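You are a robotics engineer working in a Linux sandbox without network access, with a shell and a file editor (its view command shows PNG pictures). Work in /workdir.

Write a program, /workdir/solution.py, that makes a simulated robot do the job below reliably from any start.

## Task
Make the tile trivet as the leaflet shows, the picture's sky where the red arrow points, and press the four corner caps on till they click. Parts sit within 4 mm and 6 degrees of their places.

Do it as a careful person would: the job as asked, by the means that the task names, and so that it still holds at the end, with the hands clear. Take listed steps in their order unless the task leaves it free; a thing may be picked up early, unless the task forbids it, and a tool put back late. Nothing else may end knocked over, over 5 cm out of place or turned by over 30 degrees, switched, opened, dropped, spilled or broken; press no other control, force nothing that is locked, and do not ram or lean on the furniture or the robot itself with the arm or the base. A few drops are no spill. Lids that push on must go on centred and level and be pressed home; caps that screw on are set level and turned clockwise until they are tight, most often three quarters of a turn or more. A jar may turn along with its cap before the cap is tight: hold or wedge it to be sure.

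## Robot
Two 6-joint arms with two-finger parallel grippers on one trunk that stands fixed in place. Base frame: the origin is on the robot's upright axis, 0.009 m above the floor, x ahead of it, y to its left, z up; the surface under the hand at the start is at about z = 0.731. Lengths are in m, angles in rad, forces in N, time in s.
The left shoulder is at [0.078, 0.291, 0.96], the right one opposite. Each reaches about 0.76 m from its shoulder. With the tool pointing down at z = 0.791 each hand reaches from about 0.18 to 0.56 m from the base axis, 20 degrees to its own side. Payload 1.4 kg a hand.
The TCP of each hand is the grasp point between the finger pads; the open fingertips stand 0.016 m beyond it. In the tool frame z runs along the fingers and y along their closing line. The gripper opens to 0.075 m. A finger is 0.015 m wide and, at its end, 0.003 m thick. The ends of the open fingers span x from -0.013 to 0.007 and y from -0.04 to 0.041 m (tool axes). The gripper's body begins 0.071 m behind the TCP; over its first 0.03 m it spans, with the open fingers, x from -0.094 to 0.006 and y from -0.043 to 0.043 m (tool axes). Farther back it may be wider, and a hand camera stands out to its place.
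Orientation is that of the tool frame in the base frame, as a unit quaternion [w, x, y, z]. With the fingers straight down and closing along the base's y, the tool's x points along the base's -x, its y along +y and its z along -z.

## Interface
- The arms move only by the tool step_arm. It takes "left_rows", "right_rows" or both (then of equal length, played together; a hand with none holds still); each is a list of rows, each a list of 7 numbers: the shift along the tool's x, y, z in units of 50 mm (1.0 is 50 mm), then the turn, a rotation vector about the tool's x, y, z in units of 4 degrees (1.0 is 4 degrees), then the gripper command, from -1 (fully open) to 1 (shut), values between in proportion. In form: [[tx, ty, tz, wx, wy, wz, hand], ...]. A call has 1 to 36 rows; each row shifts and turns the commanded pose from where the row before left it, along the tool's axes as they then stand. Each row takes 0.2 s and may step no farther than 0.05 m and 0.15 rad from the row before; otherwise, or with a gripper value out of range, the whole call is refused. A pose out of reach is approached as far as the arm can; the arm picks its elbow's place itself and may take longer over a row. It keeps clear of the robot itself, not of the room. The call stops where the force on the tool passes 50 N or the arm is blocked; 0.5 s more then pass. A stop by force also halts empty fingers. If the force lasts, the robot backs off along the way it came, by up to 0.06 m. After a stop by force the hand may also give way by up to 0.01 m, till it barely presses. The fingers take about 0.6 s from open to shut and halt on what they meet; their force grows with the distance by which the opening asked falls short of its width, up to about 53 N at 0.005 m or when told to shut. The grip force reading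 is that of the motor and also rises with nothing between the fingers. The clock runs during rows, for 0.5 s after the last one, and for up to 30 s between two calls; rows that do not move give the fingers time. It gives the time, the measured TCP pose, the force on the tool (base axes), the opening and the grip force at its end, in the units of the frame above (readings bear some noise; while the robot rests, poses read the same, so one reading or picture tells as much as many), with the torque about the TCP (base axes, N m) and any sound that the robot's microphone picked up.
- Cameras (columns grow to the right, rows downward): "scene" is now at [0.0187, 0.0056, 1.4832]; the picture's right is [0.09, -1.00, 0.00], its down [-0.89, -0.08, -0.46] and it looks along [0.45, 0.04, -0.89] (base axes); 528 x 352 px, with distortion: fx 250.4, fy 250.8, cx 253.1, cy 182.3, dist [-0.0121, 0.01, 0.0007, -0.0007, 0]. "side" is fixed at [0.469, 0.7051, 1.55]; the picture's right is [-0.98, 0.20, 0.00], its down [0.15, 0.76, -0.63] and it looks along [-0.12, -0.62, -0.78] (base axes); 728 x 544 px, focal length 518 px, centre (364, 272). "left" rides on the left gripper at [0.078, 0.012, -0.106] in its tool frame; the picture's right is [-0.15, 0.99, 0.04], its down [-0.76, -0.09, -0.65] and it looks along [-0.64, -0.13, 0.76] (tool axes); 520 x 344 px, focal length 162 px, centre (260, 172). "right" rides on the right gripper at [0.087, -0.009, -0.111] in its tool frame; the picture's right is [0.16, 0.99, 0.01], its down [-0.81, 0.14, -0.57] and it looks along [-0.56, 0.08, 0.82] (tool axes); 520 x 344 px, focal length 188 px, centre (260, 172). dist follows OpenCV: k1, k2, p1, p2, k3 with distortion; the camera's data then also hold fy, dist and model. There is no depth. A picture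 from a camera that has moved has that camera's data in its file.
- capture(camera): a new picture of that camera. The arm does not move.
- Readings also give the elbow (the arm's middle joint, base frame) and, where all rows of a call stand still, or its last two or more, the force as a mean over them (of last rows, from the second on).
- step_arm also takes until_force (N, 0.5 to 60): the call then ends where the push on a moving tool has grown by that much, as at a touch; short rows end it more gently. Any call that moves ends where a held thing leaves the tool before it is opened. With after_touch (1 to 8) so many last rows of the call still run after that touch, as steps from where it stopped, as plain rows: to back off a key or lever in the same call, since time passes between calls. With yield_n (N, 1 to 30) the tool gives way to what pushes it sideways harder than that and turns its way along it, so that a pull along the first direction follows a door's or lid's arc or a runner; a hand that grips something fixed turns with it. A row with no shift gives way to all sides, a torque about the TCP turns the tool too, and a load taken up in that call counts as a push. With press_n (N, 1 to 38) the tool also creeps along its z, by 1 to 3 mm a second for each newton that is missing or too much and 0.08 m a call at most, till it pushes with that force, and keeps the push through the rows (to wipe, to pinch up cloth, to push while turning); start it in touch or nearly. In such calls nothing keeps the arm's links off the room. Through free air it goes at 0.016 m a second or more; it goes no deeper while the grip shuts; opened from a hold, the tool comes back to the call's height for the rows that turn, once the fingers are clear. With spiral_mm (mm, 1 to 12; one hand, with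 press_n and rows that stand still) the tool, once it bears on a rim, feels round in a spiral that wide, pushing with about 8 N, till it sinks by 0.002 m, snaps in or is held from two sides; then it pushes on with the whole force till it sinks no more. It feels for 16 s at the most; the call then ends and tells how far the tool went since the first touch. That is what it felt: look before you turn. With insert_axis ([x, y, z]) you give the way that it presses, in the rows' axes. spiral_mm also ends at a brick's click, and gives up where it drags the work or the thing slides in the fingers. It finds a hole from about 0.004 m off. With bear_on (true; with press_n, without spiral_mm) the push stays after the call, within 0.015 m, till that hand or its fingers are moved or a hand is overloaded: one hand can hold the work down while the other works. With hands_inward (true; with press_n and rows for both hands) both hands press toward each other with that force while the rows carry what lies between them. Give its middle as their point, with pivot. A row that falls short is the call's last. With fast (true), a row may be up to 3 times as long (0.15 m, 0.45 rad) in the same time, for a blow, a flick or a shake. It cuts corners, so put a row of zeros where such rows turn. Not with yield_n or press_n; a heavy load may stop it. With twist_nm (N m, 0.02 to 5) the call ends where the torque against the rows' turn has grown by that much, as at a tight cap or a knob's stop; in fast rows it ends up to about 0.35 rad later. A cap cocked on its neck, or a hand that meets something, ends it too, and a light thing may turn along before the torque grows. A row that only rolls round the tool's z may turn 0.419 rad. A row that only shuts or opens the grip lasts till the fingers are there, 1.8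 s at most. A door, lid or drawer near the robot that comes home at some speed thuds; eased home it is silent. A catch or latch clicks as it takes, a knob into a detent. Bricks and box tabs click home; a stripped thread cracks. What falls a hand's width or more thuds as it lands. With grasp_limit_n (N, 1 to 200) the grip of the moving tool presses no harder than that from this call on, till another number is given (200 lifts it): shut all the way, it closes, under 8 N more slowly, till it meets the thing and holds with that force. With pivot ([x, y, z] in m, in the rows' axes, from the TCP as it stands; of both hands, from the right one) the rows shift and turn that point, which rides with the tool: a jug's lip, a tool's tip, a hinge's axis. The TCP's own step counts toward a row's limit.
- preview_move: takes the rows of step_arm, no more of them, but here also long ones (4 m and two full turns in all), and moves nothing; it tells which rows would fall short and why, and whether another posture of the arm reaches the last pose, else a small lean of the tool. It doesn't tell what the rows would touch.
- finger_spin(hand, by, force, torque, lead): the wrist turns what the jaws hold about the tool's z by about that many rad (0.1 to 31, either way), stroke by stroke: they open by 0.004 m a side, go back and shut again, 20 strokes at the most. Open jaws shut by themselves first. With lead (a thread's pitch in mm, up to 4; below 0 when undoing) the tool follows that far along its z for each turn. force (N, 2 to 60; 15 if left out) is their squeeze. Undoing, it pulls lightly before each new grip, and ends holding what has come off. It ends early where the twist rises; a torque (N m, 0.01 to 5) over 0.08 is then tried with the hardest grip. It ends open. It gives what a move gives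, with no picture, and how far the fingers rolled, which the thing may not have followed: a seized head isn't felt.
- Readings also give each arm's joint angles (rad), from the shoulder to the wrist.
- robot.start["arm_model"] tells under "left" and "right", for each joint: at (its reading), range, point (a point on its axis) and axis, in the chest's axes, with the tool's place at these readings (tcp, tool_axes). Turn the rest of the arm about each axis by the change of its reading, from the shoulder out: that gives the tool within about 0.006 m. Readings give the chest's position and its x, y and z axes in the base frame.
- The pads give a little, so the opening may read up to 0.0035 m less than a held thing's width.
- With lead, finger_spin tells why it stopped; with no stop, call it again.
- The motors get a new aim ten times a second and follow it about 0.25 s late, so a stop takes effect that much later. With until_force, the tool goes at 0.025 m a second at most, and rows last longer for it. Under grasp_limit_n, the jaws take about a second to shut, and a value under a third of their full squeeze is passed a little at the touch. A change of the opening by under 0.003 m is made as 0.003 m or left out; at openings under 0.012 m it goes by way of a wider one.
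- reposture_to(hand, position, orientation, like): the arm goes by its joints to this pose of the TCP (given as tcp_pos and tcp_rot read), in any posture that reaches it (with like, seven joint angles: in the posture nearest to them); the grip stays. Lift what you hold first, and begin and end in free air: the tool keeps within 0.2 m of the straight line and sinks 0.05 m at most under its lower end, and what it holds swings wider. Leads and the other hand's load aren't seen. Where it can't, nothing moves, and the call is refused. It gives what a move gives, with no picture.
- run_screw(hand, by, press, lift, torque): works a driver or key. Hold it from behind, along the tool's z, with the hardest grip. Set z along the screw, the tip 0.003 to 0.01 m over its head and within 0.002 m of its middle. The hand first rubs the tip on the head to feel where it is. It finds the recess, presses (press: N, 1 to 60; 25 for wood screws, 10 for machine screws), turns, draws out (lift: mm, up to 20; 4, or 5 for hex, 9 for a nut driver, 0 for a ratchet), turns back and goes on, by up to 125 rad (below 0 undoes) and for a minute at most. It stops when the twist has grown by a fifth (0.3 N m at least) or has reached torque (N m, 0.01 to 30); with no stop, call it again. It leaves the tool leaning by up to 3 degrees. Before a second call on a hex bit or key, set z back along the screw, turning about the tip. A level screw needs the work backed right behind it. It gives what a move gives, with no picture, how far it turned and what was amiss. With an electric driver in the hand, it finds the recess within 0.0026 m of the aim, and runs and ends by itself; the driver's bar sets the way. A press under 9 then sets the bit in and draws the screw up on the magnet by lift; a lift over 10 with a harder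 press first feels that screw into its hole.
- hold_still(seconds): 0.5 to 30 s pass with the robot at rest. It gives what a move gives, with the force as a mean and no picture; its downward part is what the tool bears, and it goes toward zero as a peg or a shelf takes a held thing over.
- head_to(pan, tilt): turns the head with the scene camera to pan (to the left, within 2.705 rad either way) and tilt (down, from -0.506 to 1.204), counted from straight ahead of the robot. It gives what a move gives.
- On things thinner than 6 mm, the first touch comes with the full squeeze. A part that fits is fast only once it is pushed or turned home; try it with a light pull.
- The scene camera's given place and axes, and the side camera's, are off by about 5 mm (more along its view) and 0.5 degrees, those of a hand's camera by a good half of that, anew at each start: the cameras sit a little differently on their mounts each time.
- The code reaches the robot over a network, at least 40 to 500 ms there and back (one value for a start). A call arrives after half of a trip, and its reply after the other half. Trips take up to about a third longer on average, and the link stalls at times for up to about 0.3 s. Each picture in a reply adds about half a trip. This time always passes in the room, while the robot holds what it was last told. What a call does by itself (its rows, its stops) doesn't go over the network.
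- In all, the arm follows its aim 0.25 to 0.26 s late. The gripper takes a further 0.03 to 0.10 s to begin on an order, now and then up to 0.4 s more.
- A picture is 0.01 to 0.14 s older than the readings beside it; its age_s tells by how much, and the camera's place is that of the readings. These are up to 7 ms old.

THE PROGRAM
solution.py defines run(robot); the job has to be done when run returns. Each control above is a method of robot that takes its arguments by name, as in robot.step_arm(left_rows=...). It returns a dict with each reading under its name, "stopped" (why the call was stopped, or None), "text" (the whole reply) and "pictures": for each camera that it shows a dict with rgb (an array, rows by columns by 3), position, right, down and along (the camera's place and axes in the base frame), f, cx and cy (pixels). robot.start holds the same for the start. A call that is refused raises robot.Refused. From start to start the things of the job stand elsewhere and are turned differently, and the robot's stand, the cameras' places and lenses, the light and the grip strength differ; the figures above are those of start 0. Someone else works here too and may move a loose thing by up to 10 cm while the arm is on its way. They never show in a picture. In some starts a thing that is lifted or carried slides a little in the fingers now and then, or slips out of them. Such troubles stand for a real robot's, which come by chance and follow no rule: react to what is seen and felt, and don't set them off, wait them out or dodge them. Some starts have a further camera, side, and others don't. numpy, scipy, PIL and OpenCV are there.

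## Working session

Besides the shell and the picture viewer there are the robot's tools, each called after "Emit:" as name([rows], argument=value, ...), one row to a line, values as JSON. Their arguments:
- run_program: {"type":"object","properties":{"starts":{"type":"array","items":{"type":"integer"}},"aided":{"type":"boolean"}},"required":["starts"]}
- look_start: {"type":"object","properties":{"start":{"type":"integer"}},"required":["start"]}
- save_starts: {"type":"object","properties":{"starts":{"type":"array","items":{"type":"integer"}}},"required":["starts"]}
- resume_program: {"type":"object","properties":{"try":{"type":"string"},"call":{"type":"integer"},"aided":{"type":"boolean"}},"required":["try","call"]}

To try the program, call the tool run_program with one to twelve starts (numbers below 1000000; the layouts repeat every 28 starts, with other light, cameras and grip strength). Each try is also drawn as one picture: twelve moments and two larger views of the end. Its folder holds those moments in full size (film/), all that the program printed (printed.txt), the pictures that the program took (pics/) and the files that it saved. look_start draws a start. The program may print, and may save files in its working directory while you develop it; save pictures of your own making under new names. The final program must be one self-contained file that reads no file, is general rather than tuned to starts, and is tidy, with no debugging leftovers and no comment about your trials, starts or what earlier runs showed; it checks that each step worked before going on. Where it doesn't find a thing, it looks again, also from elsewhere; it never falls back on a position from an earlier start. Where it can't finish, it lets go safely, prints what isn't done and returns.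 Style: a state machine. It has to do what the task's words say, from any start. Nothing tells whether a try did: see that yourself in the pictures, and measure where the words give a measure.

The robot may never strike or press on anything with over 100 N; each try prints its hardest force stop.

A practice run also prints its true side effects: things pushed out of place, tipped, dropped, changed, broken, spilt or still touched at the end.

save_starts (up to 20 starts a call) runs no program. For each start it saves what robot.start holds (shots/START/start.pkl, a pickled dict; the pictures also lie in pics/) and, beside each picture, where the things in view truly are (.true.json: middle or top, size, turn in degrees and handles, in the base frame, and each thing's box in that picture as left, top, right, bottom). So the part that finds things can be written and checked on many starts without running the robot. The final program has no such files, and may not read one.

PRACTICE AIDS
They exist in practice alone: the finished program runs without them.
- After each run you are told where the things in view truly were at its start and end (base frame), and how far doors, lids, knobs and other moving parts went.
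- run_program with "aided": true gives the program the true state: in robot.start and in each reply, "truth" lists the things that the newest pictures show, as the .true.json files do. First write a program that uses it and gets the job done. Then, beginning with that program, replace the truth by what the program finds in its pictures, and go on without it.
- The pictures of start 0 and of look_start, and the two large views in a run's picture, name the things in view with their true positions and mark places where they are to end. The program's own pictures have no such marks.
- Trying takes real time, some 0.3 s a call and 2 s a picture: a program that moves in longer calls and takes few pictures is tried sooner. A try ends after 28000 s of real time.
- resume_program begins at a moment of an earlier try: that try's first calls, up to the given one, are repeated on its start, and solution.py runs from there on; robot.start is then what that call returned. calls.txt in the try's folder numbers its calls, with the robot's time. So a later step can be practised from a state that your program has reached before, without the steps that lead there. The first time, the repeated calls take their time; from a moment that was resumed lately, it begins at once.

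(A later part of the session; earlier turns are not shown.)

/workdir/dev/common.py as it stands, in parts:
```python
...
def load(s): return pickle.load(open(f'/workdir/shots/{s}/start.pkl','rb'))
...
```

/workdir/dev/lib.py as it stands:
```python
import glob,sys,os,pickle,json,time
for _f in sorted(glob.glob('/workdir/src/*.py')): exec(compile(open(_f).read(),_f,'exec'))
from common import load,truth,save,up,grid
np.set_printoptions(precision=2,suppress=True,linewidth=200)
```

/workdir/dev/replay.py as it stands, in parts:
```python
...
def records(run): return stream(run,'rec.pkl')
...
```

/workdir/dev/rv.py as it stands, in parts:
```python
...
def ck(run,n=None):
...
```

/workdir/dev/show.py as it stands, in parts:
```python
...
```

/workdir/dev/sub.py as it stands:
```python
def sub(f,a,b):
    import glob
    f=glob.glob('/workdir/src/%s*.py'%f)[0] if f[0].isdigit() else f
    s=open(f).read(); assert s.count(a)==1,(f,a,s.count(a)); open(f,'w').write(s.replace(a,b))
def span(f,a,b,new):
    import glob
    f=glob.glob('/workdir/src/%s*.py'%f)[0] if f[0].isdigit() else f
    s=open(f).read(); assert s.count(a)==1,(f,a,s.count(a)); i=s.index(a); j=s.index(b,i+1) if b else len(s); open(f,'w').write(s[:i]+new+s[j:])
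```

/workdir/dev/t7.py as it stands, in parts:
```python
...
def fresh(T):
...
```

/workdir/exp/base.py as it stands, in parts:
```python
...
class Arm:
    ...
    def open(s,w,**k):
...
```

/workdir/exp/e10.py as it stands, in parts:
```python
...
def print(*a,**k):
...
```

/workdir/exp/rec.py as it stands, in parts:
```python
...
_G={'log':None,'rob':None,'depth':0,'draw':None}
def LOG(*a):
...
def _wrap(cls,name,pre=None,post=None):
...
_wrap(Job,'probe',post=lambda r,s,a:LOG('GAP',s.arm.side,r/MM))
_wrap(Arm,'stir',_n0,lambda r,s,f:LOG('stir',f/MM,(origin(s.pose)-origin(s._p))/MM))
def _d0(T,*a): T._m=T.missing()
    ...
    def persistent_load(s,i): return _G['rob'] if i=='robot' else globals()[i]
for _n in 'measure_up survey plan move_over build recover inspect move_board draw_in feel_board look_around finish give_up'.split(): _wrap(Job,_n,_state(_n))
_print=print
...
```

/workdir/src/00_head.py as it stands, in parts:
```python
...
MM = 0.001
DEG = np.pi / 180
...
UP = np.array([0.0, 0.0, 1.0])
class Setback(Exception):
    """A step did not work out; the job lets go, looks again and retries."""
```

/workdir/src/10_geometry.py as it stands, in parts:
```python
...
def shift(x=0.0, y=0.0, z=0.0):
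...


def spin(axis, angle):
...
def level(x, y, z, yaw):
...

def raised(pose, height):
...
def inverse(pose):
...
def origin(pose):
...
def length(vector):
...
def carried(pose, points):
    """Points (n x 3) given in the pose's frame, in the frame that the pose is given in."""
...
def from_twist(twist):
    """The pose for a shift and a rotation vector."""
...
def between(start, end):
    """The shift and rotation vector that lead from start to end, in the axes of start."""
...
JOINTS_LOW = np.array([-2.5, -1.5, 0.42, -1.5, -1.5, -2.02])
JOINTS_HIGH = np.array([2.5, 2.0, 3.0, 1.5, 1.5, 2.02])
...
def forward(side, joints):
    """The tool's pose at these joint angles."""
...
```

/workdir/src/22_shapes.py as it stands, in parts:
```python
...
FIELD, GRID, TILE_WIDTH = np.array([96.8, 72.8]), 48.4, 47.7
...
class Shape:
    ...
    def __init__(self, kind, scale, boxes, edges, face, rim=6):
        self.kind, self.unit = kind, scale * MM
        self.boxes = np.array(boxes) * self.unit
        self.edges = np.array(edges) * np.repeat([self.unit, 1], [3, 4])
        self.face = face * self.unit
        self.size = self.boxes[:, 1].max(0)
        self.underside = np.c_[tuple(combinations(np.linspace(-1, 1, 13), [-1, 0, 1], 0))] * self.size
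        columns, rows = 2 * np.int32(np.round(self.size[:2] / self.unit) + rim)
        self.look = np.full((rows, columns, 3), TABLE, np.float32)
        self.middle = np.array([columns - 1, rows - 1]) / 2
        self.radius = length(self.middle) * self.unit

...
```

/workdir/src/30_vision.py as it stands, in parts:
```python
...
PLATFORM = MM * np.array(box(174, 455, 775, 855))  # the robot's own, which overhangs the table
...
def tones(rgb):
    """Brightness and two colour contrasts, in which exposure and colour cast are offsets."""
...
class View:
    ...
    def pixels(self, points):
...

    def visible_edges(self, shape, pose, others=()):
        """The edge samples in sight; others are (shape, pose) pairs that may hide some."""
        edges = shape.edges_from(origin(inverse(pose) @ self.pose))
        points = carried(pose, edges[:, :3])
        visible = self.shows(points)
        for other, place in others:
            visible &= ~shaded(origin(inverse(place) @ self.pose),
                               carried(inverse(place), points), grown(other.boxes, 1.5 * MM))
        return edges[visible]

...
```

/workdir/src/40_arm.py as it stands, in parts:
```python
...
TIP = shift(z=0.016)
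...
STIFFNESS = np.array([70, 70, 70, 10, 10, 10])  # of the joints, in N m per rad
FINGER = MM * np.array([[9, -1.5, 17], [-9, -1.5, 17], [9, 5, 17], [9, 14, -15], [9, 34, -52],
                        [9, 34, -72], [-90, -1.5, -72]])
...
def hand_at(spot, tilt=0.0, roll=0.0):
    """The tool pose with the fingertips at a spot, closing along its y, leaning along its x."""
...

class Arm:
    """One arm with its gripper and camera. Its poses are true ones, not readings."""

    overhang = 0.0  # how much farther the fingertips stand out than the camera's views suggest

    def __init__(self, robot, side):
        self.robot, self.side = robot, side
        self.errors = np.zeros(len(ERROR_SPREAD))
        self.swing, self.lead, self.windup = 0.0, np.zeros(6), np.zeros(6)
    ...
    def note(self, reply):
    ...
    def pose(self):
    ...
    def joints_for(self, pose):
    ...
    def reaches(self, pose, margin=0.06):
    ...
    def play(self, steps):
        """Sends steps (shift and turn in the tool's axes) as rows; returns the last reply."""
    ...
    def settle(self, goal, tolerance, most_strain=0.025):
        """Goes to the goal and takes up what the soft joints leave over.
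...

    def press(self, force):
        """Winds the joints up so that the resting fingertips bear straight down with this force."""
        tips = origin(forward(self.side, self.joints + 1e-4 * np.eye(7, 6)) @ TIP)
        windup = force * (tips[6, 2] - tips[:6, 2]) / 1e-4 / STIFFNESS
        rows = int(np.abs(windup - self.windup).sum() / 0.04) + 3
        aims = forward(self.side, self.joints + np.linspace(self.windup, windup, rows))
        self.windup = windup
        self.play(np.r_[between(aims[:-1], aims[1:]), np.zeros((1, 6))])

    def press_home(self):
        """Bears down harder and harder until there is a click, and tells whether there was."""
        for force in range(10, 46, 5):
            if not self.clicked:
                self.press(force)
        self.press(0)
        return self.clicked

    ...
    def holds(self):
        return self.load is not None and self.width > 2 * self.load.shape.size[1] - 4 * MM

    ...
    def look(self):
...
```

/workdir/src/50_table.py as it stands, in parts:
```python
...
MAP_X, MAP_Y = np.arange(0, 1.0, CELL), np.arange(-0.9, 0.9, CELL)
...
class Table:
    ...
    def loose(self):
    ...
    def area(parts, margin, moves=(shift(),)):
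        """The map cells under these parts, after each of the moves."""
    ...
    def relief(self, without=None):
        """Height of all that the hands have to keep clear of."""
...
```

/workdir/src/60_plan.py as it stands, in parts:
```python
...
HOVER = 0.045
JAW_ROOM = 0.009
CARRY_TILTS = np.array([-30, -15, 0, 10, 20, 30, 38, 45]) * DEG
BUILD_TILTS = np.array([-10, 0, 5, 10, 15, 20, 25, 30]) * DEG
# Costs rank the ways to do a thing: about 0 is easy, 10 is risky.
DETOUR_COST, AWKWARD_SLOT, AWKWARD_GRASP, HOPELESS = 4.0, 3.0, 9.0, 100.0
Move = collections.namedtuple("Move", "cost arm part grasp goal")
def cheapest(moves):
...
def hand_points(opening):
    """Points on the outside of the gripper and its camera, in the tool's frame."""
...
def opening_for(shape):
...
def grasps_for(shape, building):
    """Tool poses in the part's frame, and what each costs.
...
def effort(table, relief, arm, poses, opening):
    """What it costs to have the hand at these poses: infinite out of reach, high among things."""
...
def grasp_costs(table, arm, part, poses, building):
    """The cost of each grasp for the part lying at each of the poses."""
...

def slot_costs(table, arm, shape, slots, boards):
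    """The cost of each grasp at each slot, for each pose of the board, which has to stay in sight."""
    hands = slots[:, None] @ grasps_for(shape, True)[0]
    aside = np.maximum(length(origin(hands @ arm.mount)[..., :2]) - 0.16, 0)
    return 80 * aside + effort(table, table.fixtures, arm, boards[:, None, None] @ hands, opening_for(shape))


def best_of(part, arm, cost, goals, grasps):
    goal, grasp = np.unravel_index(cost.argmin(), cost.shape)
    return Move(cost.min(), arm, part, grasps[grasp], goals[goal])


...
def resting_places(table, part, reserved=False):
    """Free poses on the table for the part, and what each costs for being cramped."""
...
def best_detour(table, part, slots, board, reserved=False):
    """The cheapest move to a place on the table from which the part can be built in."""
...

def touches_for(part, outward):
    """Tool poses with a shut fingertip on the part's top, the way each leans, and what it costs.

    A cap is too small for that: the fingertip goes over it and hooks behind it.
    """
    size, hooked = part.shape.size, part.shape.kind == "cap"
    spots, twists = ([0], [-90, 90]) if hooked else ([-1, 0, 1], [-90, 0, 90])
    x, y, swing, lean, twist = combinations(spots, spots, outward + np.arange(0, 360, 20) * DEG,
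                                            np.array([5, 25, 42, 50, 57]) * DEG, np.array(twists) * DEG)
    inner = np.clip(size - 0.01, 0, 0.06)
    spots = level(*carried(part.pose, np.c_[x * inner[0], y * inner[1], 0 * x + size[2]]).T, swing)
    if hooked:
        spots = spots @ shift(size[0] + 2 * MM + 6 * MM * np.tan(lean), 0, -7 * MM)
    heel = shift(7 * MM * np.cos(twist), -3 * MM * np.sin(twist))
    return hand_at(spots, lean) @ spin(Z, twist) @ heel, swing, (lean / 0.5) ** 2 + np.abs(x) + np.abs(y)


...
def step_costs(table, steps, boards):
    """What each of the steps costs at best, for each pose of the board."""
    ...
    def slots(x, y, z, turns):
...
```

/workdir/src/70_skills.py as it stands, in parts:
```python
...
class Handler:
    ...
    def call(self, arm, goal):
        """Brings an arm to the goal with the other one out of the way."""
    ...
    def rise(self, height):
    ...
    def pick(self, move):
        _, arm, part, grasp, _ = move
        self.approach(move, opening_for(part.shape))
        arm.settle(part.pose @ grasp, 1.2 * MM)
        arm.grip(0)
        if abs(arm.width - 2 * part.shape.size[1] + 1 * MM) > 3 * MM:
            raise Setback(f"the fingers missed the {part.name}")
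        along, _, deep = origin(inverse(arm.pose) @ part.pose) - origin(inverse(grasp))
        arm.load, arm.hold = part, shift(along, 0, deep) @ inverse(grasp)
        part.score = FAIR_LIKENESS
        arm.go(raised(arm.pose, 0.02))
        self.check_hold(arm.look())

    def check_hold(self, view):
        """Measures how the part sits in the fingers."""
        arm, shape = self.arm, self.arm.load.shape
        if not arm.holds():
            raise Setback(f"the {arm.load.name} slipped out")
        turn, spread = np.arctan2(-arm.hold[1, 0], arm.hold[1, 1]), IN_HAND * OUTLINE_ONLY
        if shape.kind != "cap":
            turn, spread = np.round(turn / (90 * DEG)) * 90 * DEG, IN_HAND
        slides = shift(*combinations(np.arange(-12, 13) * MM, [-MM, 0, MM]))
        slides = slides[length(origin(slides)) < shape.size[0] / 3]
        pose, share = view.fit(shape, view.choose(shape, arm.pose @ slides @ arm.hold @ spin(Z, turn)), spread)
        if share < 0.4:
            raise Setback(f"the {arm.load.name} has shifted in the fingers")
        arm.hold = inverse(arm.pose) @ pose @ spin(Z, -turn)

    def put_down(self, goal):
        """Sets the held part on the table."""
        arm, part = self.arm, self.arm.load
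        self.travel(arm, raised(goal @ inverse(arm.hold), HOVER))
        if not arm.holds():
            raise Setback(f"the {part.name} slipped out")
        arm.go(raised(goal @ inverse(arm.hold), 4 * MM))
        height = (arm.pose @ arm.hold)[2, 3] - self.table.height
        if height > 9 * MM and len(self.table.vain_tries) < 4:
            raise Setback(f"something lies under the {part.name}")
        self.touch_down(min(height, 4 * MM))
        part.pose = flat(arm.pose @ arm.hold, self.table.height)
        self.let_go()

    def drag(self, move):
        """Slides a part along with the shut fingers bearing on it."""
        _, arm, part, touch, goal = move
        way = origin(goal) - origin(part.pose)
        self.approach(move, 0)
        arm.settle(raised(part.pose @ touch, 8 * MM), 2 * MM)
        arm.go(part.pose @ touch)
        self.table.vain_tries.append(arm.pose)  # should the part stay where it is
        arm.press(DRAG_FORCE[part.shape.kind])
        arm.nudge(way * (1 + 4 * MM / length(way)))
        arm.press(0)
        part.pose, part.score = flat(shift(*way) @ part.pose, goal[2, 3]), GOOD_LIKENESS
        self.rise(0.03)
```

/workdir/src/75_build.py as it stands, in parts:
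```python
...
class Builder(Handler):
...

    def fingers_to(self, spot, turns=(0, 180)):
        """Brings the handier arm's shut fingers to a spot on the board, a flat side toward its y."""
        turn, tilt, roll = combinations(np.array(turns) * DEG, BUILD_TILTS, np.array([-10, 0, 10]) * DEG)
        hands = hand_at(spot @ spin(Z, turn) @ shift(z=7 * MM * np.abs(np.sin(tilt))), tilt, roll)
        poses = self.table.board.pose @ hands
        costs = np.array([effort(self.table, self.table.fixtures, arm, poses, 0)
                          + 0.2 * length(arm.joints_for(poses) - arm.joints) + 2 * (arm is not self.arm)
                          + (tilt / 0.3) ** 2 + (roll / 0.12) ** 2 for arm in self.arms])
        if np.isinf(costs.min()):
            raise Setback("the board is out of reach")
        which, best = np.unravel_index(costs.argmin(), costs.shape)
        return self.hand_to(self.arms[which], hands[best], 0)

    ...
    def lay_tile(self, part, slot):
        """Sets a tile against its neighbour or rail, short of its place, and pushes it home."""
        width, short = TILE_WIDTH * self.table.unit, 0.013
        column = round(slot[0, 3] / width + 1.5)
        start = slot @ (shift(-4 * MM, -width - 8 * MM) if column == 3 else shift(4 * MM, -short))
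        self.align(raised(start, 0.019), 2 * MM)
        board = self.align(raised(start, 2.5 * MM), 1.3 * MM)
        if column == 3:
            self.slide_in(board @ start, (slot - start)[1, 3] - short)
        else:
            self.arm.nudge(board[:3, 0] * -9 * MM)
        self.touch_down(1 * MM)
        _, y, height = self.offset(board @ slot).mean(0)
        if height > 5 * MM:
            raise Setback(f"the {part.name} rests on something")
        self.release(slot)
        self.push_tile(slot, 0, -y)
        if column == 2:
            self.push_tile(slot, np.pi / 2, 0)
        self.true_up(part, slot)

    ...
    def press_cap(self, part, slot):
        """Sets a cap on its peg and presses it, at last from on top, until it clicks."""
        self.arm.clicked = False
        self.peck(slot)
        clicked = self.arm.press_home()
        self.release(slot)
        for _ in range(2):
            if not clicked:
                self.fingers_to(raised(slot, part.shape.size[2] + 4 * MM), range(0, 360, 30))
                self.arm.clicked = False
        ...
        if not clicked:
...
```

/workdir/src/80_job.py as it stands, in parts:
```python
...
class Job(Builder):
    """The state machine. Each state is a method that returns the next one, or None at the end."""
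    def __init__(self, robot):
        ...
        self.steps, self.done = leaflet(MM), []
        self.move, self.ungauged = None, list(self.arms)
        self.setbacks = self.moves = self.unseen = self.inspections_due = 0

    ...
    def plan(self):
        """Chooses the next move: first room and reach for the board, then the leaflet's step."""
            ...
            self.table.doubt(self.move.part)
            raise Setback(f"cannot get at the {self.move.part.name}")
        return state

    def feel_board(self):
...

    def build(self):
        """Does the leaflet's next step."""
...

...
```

View /workdir/v/b.png

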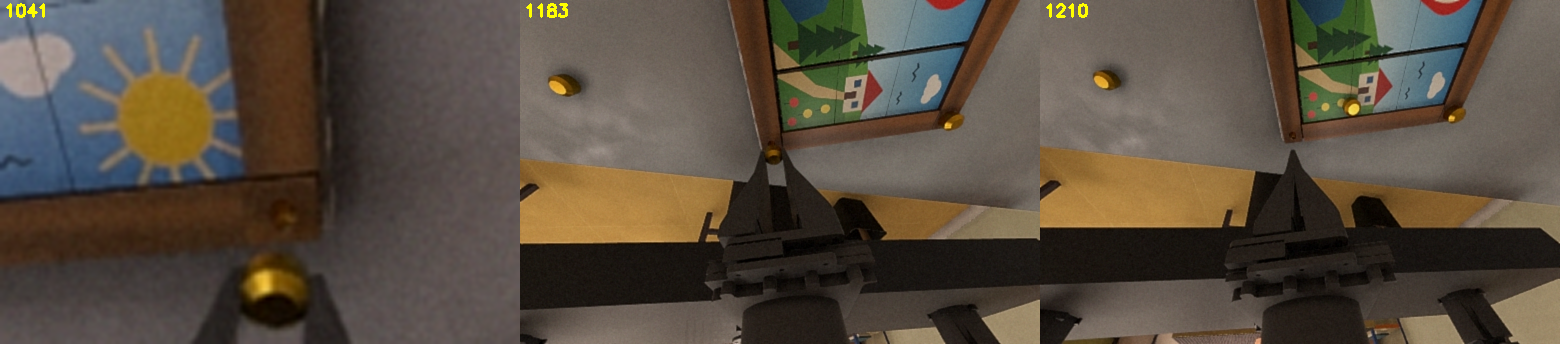

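```bash
cd /workdir && ./lg 026_start40 1326 1530 'search cap|grip 0' | cut -c1-60 | head -12; cd dev; cat > t12.py <<'EOF'
from rv import *
J=ck('026_start40',1169); arm=J['arms'][0]
for n,name,k,r in records('026_start40'):
    if n==1199: arm.note(r); print([k for k in r if 'right' not in k]); break
def aim(side,joints,force):
    tips = origin(forward(side, joints + 1e-4 * np.eye(7, 6)) @ TIP)
    w=force * (tips[6, 2] - tips[:6, 2]) / 1e-4 / STIFFNESS
    return forward(side,joints+w),w
for f in 0,15,17,20,30,45:
    a,w=aim('left',arm.joints,f); P=carried(a,hand_points(.015)); print(f,origin(a),P[P[:,0].argmin()]*1000,w)
EOF
python t12.py;  python show.py 026_start40:1331:200,80,320,160 :1352:200,80,320,160 :1525:200,80,320,160 && cp ../v/a.png ../v/b.png
```

```text
1329 search cap [4.5 0 0] 0.61
1329 search cap [4.5 1.5 0] 0.62
1329 search cap [6 0 0] 0.62
1329 search cap [4.5 1.5 0] 0.62
1331 search cap [1.5 -1.5 0] 0.48
1331 search cap [1.5 0 0] 0.48
1331 search cap [4.5 -1.5 0] 0.48
1331 search cap [3 0 0] 0.48
1333 search cap [1.5 0 0] 0.47
1333 search cap [1.5 0 0] 0.47
1333 search cap [1.5 0 0] 0.47
1333 search cap [3 0 0] 0.47
['stopped', 'text', 'time_s', 'left_tcp_pos', 'left_tcp_rot', 'left_contact_force', 'left_wrist_torque', 'left_width', 'left_grip_force', 'left_joint angles', 'left_elbow', 'left hand out of reach, approached as far as the arm can', "left joints allow a turn about the tool's z of", 'chest position', 'chest axes', 'head pan, tilt', 'pictures']
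0 [ 0.29 -0.02  0.79] [183.81  12.87 897.22] [ 0.  0.  0.  0. -0.  0.]
15 [0.26 0.02 0.76] [167.91  33.44 873.44] [ 0.    0.08  0.05  0.04 -0.06  0.  ]
17 [0.25 0.02 0.75] [165.75  36.28 870.67] [ 0.    0.09  0.06  0.05 -0.06  0.  ]
20 [0.24 0.03 0.74] [162.37  36.64 831.63] [ 0.    0.11  0.07  0.06 -0.08  0.01]
30 [0.22 0.05 0.72] [148.38  53.92 819.79] [ 0.    0.16  0.1   0.08 -0.11  0.01]
45 [0.19 0.09 0.7 ] [127.54  79.88 807.12] [ 0.    0.24  0.15  0.12 -0.17  0.01]
```

View /workdir/v/b.png

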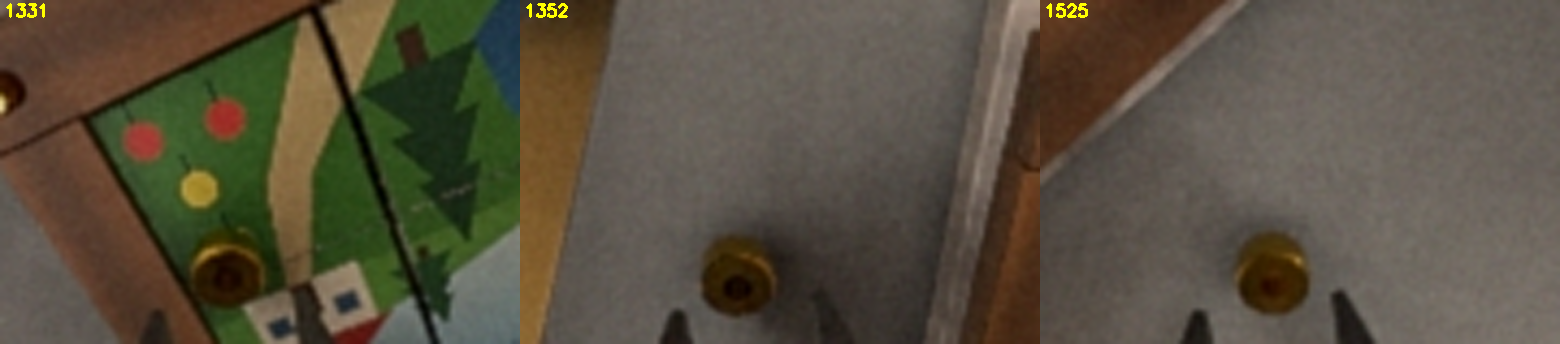

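```bash
cd /workdir/dev && cat > p4.py <<'EOF'
from sub import sub,span
# pressing
span('40','    def press(self, force):','    def press_home','''    def press(self, force):
        """Winds the joints up so that the resting fingertips bear straight down with this force."""
        windup = windup_for(self.side, self.joints, force)
        rows = int(np.abs(windup - self.windup).sum() / 0.04) + 3
        aims = forward(self.side, self.joints + np.linspace(self.windup, windup, rows))
        reply = self.play(np.r_[between(aims[:-1], aims[1:]), np.zeros((1, 6))])
        if not force or "out of reach" not in reply["text"]:
            self.windup = windup

''')
sub('40','for force in range(10, 46, 5):','for force in range(10, HARDEST_PRESS + 1, 5):')
sub('40','FINGER = MM','HARDEST_PRESS = 45\nFINGER = MM')
sub('40','''class Arm:''','''def windup_for(side, joints, force):
    """How far the aim has to lead the joints for the fingertips to bear straight down."""
    heights = (forward(side, joints[..., None, :] + 1e-4 * np.eye(7, 6)) @ TIP)[..., 2, 3]
    return force * (heights[..., 6:] - heights[..., :6]) / 1e-4 / STIFFNESS


class Arm:''')
span('60','def slot_costs(','def best_of','''def pressing_cost(arm, poses):
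    """A hard press puts the aim far beyond the hand, and even that has to keep off the robot."""
    cost, able = np.zeros(poses.shape[:-2]), arm.reaches(poses)
    joints = arm.joints_for(poses[able])
    joints += windup_for(arm.side, joints, 0.85 * HARDEST_PRESS)
    nearest = carried(forward(arm.side, joints), hand_points(0))[..., 0].min(-1)
    beyond = np.maximum(joints - JOINTS_HIGH, JOINTS_LOW - joints).max(-1)
    cost[able] = 400 * np.maximum(PLATFORM[1, 0] - nearest, 0) + 40 * np.maximum(beyond, 0)
    return cost


def entry(shape, slot):
    """Where a tile is set down: short of its slot or, as the last one of a row, below that row."""
    width = 2 * shape.size[0]
    return slot @ (shift(-4 * MM, -width - 8 * MM) if slot[0, 3] > width else shift(4 * MM, -LAST_PUSH))


def slot_costs(table, arm, shape, slots, boards):
    """The cost of each grasp at each slot, for each pose of the board, which has to stay in sight."""
    grasps, boards = grasps_for(shape, True)[0], boards[:, None, None]
    hands = slots[:, None] @ grasps
    cost = effort(table, table.fixtures, arm, boards @ hands, opening_for(shape))
    if shape.kind == "tile":
        entering = boards @ entry(shape, slots[0]) @ grasps
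        cost = np.maximum(cost, effort(table, table.fixtures, arm, entering, opening_for(shape)))
    elif shape.kind == "cap":
        cost += pressing_cost(arm, boards @ hands)
    return cost + 80 * np.maximum(length(origin(hands @ arm.mount)[..., :2]) - 0.16, 0)


''')
sub('60','JAW_ROOM = 0.009\n','JAW_ROOM = 0.009\nLAST_PUSH = 0.013\n')
sub('75','''        width, short = TILE_WIDTH * self.table.unit, 0.013
        column = round(slot[0, 3] / width + 1.5)
        start = slot @ (shift(-4 * MM, -width - 8 * MM) if column == 3 else shift(4 * MM, -short))
''','''        column, start = round(slot[0, 3] / (TILE_WIDTH * self.table.unit) + 1.5), entry(part.shape, slot)
''')
sub('75','(slot - start)[1, 3] - short)','(slot - start)[1, 3] - LAST_PUSH)')
sub('75','def fingers_to(self, spot, turns=(0, 180)):','def fingers_to(self, spot, turns=(0, 180), pressing=False):')
sub('75','''                          + (tilt / 0.3) ** 2 + (roll / 0.12) ** 2 for arm''','''                          + (tilt / 0.3) ** 2 + (roll / 0.12) ** 2 + pressing * pressing_cost(arm, poses)
                          for arm''')
sub('75','''+ 4 * MM), range(0, 360, 30))''','''+ 4 * MM), range(0, 360, 30), pressing=True)''')
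# caps: no false alarm, any grip width
sub('70','''        if share < 0.4:
            raise Setback(f"the {arm.load.name} has shifted in the fingers")
        arm.hold = inverse(arm.pose) @ pose @ spin(Z, -turn)
''','''        if share > 0.4:
            arm.hold = inverse(arm.pose) @ pose @ spin(Z, -turn)
        elif shape.kind != "cap":  # a dark cap hardly stands out from the fingers
            raise Setback(f"the {arm.load.name} has shifted in the fingers")
''')
sub('70','if abs(arm.width - 2 * part.shape.size[1] + 1 * MM) > 3 * MM:','if not part.shape.thinnest - 4 * MM < arm.width < 2 * part.shape.size[1] + 2 * MM:')
sub('40','self.width > 2 * self.load.shape.size[1] - 4 * MM','self.width > self.load.shape.thinnest - 4 * MM')
sub('22','''        self.underside = np.c_''','''        self.thinnest = self.size[2] if kind == "cap" else 2 * self.size[1]  # between the fingers
        self.underside = np.c_''')
sub('70','height = (arm.pose @ arm.hold)[2, 3] - self.table.height','height = (arm.pose @ arm.hold - goal)[2, 3]')
# tumbled caps
sub('30','''    def visible_edges(self''','''    def coverage(self, bodies):
        """How well the outline of each set of points covers the brass thing near it, at best."""
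        spots = self.pixels(bodies)
        size = int(np.ptp(spots, axis=1).max()) + 8
        window = tones(cv2.getRectSubPix(self.rgb, (2 * size, 2 * size), spots.mean((0, 1))))
        window -= np.median(window, (0, 1))
        brass = np.tanh(10 * (window[..., 2] - 0.3 * np.minimum(window[..., 0], 0) - 0.3))
        fits = []
        for outline_ in spots - spots.mean(1, keepdims=True) + size / 2:
            mask = np.zeros((size, size), np.float32)
            cv2.fillConvexPoly(mask, cv2.convexHull(np.int32(16 * outline_)), 1, shift=4)
            fits.append(cv2.matchTemplate(brass, mask, cv2.TM_CCORR).max())
        return np.array(fits) / max(brass[brass > 0].sum(), 0.2 * size ** 2)

    def visible_edges(self''')
sub('60','''def touches_for(''','''def best_turn(table, part, top):
    """The cheapest way to give a fallen cap a quarter turn that brings its top up."""
    grasps, cost = grasps_for(part.shape, False)
    leaning = -(part.pose @ grasps)[:, :3, 2]
    suits = (leaning[:, 2] < np.cos(40 * DEG)) & ((leaning @ top > 0.69) | (top[2] < -0.5))
    middle = shift(z=0.85 * part.shape.size[0])
    places, cramped = resting_places(table, part)
    moves = []
    for arm in table.arms:
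        first = np.where(suits, grasp_costs(table, arm, part, part.pose[None], False)[0] - cost, np.inf)
        grasp = grasps[first.argmin()]
        axis = np.cross(UP, grasp[:3, 2])
        goals = places @ middle @ from_twist(np.r_[0, 0, 0, 85 * DEG * axis / length(axis)]) @ inverse(middle)
        later = (effort(table, table.relief(part), arm, raised(goals @ grasp, 5 * MM), opening_for(part.shape))
                 + 3 * cramped + 10 * length(origin(places) - origin(part.pose)))
        moves.append(Move(first.min() + later.min(), arm, part, grasp, goals[later.argmin()]))
    return cheapest(moves)


def touches_for(''')
sub('70','''    def drag(self, move):''','''    def cap_top(self, part):
        """The way that a loose cap's top points, from two low views; None if these do not tell."""
        table, (radius, _, height) = self.table, part.shape.size
        sides = np.arange(0, 360, 15) * DEG
        attitudes = spin(Z, np.r_[0, 0, sides]) @ spin(Y, np.r_[0, np.pi, 0 * sides + np.pi / 2])
        bodies = carried(attitudes, part.shape.edges[:, :3] - UP * height / 2)
        hands = hand_at(level(*origin(part.pose), sides) @ shift(-0.075, 0, 0.015), -50 * DEG)
        costs = np.array([effort(table, table.relief(), arm, raised(hands, -8 * MM), 0) for arm in self.arms])
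        costs = costs[..., None] + costs[:, None] + 10 * np.cos(sides[:, None] - sides) ** 2
        if costs.min() > AWKWARD_GRASP:
            return None
        which, *pair = np.unravel_index(costs.argmin(), costs.shape)
        arm, fits = self.arms[which], 0
        for hand in hands[pair]:
            arm.opening = 0
            self.call(arm, raised(hand, HOVER))
            arm.settle(hand, 3 * MM)
            view = arm.look()
            fits += view.coverage(np.concatenate([scale * bodies for scale in (0.85, 0.92, 1, 1.08)])
                                  + origin(part.pose) + UP * radius).reshape(4, -1).max(0) / 2
            self.rise(HOVER)
        return attitudes[fits.argmax(), :3, 2] if fits.max() > 0.7 else None

    def drag(self, move):''')
sub('80','''            raise Setback(f"cannot get at the {self.move.part.name}")
        return state
''','''            raise Setback(f"cannot get at the {self.move.part.name}")
        return self.right_cap if state == self.build and self.move.part in self.maybe_fallen else state
''')
sub('80','''    def build(self):''','''    def right_cap(self):
        """Sees how a cap lies and turns it toward upright; short of room, moves it elsewhere first."""
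        table, part = self.table, self.move.part
        top = self.cap_top(part)
        if top is not None and top[2] > 0.5:
            self.maybe_fallen.remove(part)
            return self.build
        if top is not None:
            self.move = best_turn(table, part, top)
        if top is None or self.move.cost > AWKWARD_GRASP:
            self.move = best_detour(table, part, self.steps[0][1], table.board.pose,
                                    table.area([table.board, part], 0.07) | (MAP_X < 0.28))
        return self.move_over

    def build(self):''')
sub('80','self.move, self.ungauged = None, list(self.arms)','self.move, self.ungauged, self.maybe_fallen = None, list(self.arms), []')
sub('80','''        table.vain_tries.append(arm.pose)
''','''        table.vain_tries.append(arm.pose)
        if self.move and self.move.part.name == "cap":
            self.maybe_fallen = [part for part in table.parts if part.name == "cap"]
''')
sub('/workdir/exp/rec.py',"draw_in feel_board","draw_in right_cap feel_board")
sub('/workdir/exp/rec.py',"_wrap(Arm,'stir'","""_wrap(Job,'cap_top',post=lambda r,s,p:LOG('TOP',r,origin(p.pose)/MM))
def _cov(r,v,b):
    f=r.reshape(4,-1).max(0); LOG('COVER up %.2f inv %.2f side %.2f %d'%(f[0],f[1],f[2:].max(),15*f[2:].argmax()))
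    with open('cover.pkl','ab') as fl: _pk.dump((_G['rob'].n,v.pose,b.mean((0,1))),fl)
_wrap(View,'coverage',post=_cov)
_wrap(Arm,'stir'""")
EOF
python p4.py; cat > t13.py <<'EOF'
from t7 import *
for run,c in ('026_start40',1169),('026_start40',130),('026_start53',1060),('026_start53',130):
    J=ck(run,c); T=fresh(J['table']); H=Job.__new__(Job); H.__dict__.update(J); H.maybe_fallen=[]; H.inspections_due=0; H.ungauged=[]; t=time.time()
    print(step_costs(T,H.steps,T.board.pose[None]).ravel().round(1))
    s=H.plan(); m=H.move; print(s.__name__,m.part.name,round(m.cost,1),m.arm.side,origin(m.goal),m.arm.joints_for(m.goal@m.grasp),'%.1fs'%(time.time()-t))
J=ck('026_start40',1520); T=fresh(J['table']); a=T.arms[0]
h=hand_at(shift(-0.075,0,0.015),-50*DEG); print(origin(h@a.mount),carried(h,hand_points(0))[:,2].min())
p=T.loose()[0]
for top in [0,0,-1],[1,0,0],[0,1,0],[-1,0,0],[0,-1,0]:
    m=best_turn(T,p,np.array(top)); print(origin(p.pose),top,round(m.cost,1),m.arm.side,origin(m.goal),(m.goal@inverse(p.pose))[:3,:3]@top)
EOF
python t13.py
```

```text
[0. 0.]
build cap 0.0 left [ 0.29 -0.    0.77] [-1.03  0.69  1.65  0.74 -0.01 -0.87] 0.1s
[inf 0.1 0.2 1.6 0.3 0.1 0.7 3.1 1.2 0.2 1.  inf 3.2 1.2 1.7 1.4 1.9 0.  0.  inf]
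move_over long rail 5.2 right [ 0.48 -0.52  0.75] [-0.4   1.16  0.89  1.05 -0.06  0.66] 3.8s
[1.9 0.9 0.  0.  0.  0. ]
move_over tile 4 of row 3 6.1 left [0.54 0.3  0.74] [0.01 1.05 1.11 0.99 0.21 1.61] 0.7s
[0.1 0.1 0.2 0.2 0.1 0.1 0.3 0.1 0.1 0.1 0.1 0.5 1.1 0.2 1.9 0.8 0.  0.  0.  0. ]
build short rail 0.1 right [ 0.44 -0.07  0.76] [ 0.54  0.93  1.29  0.86  0.01 -0.43] 0.2s
[-0.04  0.01  0.16] 0.0019785221620209244
[0.3  0.06 0.75] [0, 0, -1] 0.0 left [0.3  0.05 0.75] [-0.64 -0.76 -0.09]
[0.3  0.06 0.75] [1, 0, 0] inf left [0.32 0.05 0.75] [-1.  0. -0.]
[0.3  0.06 0.75] [0, 1, 0] 0.4 left [0.3  0.07 0.75] [-0.   -0.09  1.  ]
[0.3  0.06 0.75] [-1, 0, 0] 379.7 left [0.29 0.08 0.75] [-0.11  0.16  0.98]
[0.3  0.06 0.75] [0, -1, 0] 5.0 right [ 0.26 -0.13  0.75] [0.   0.09 1.  ]
```

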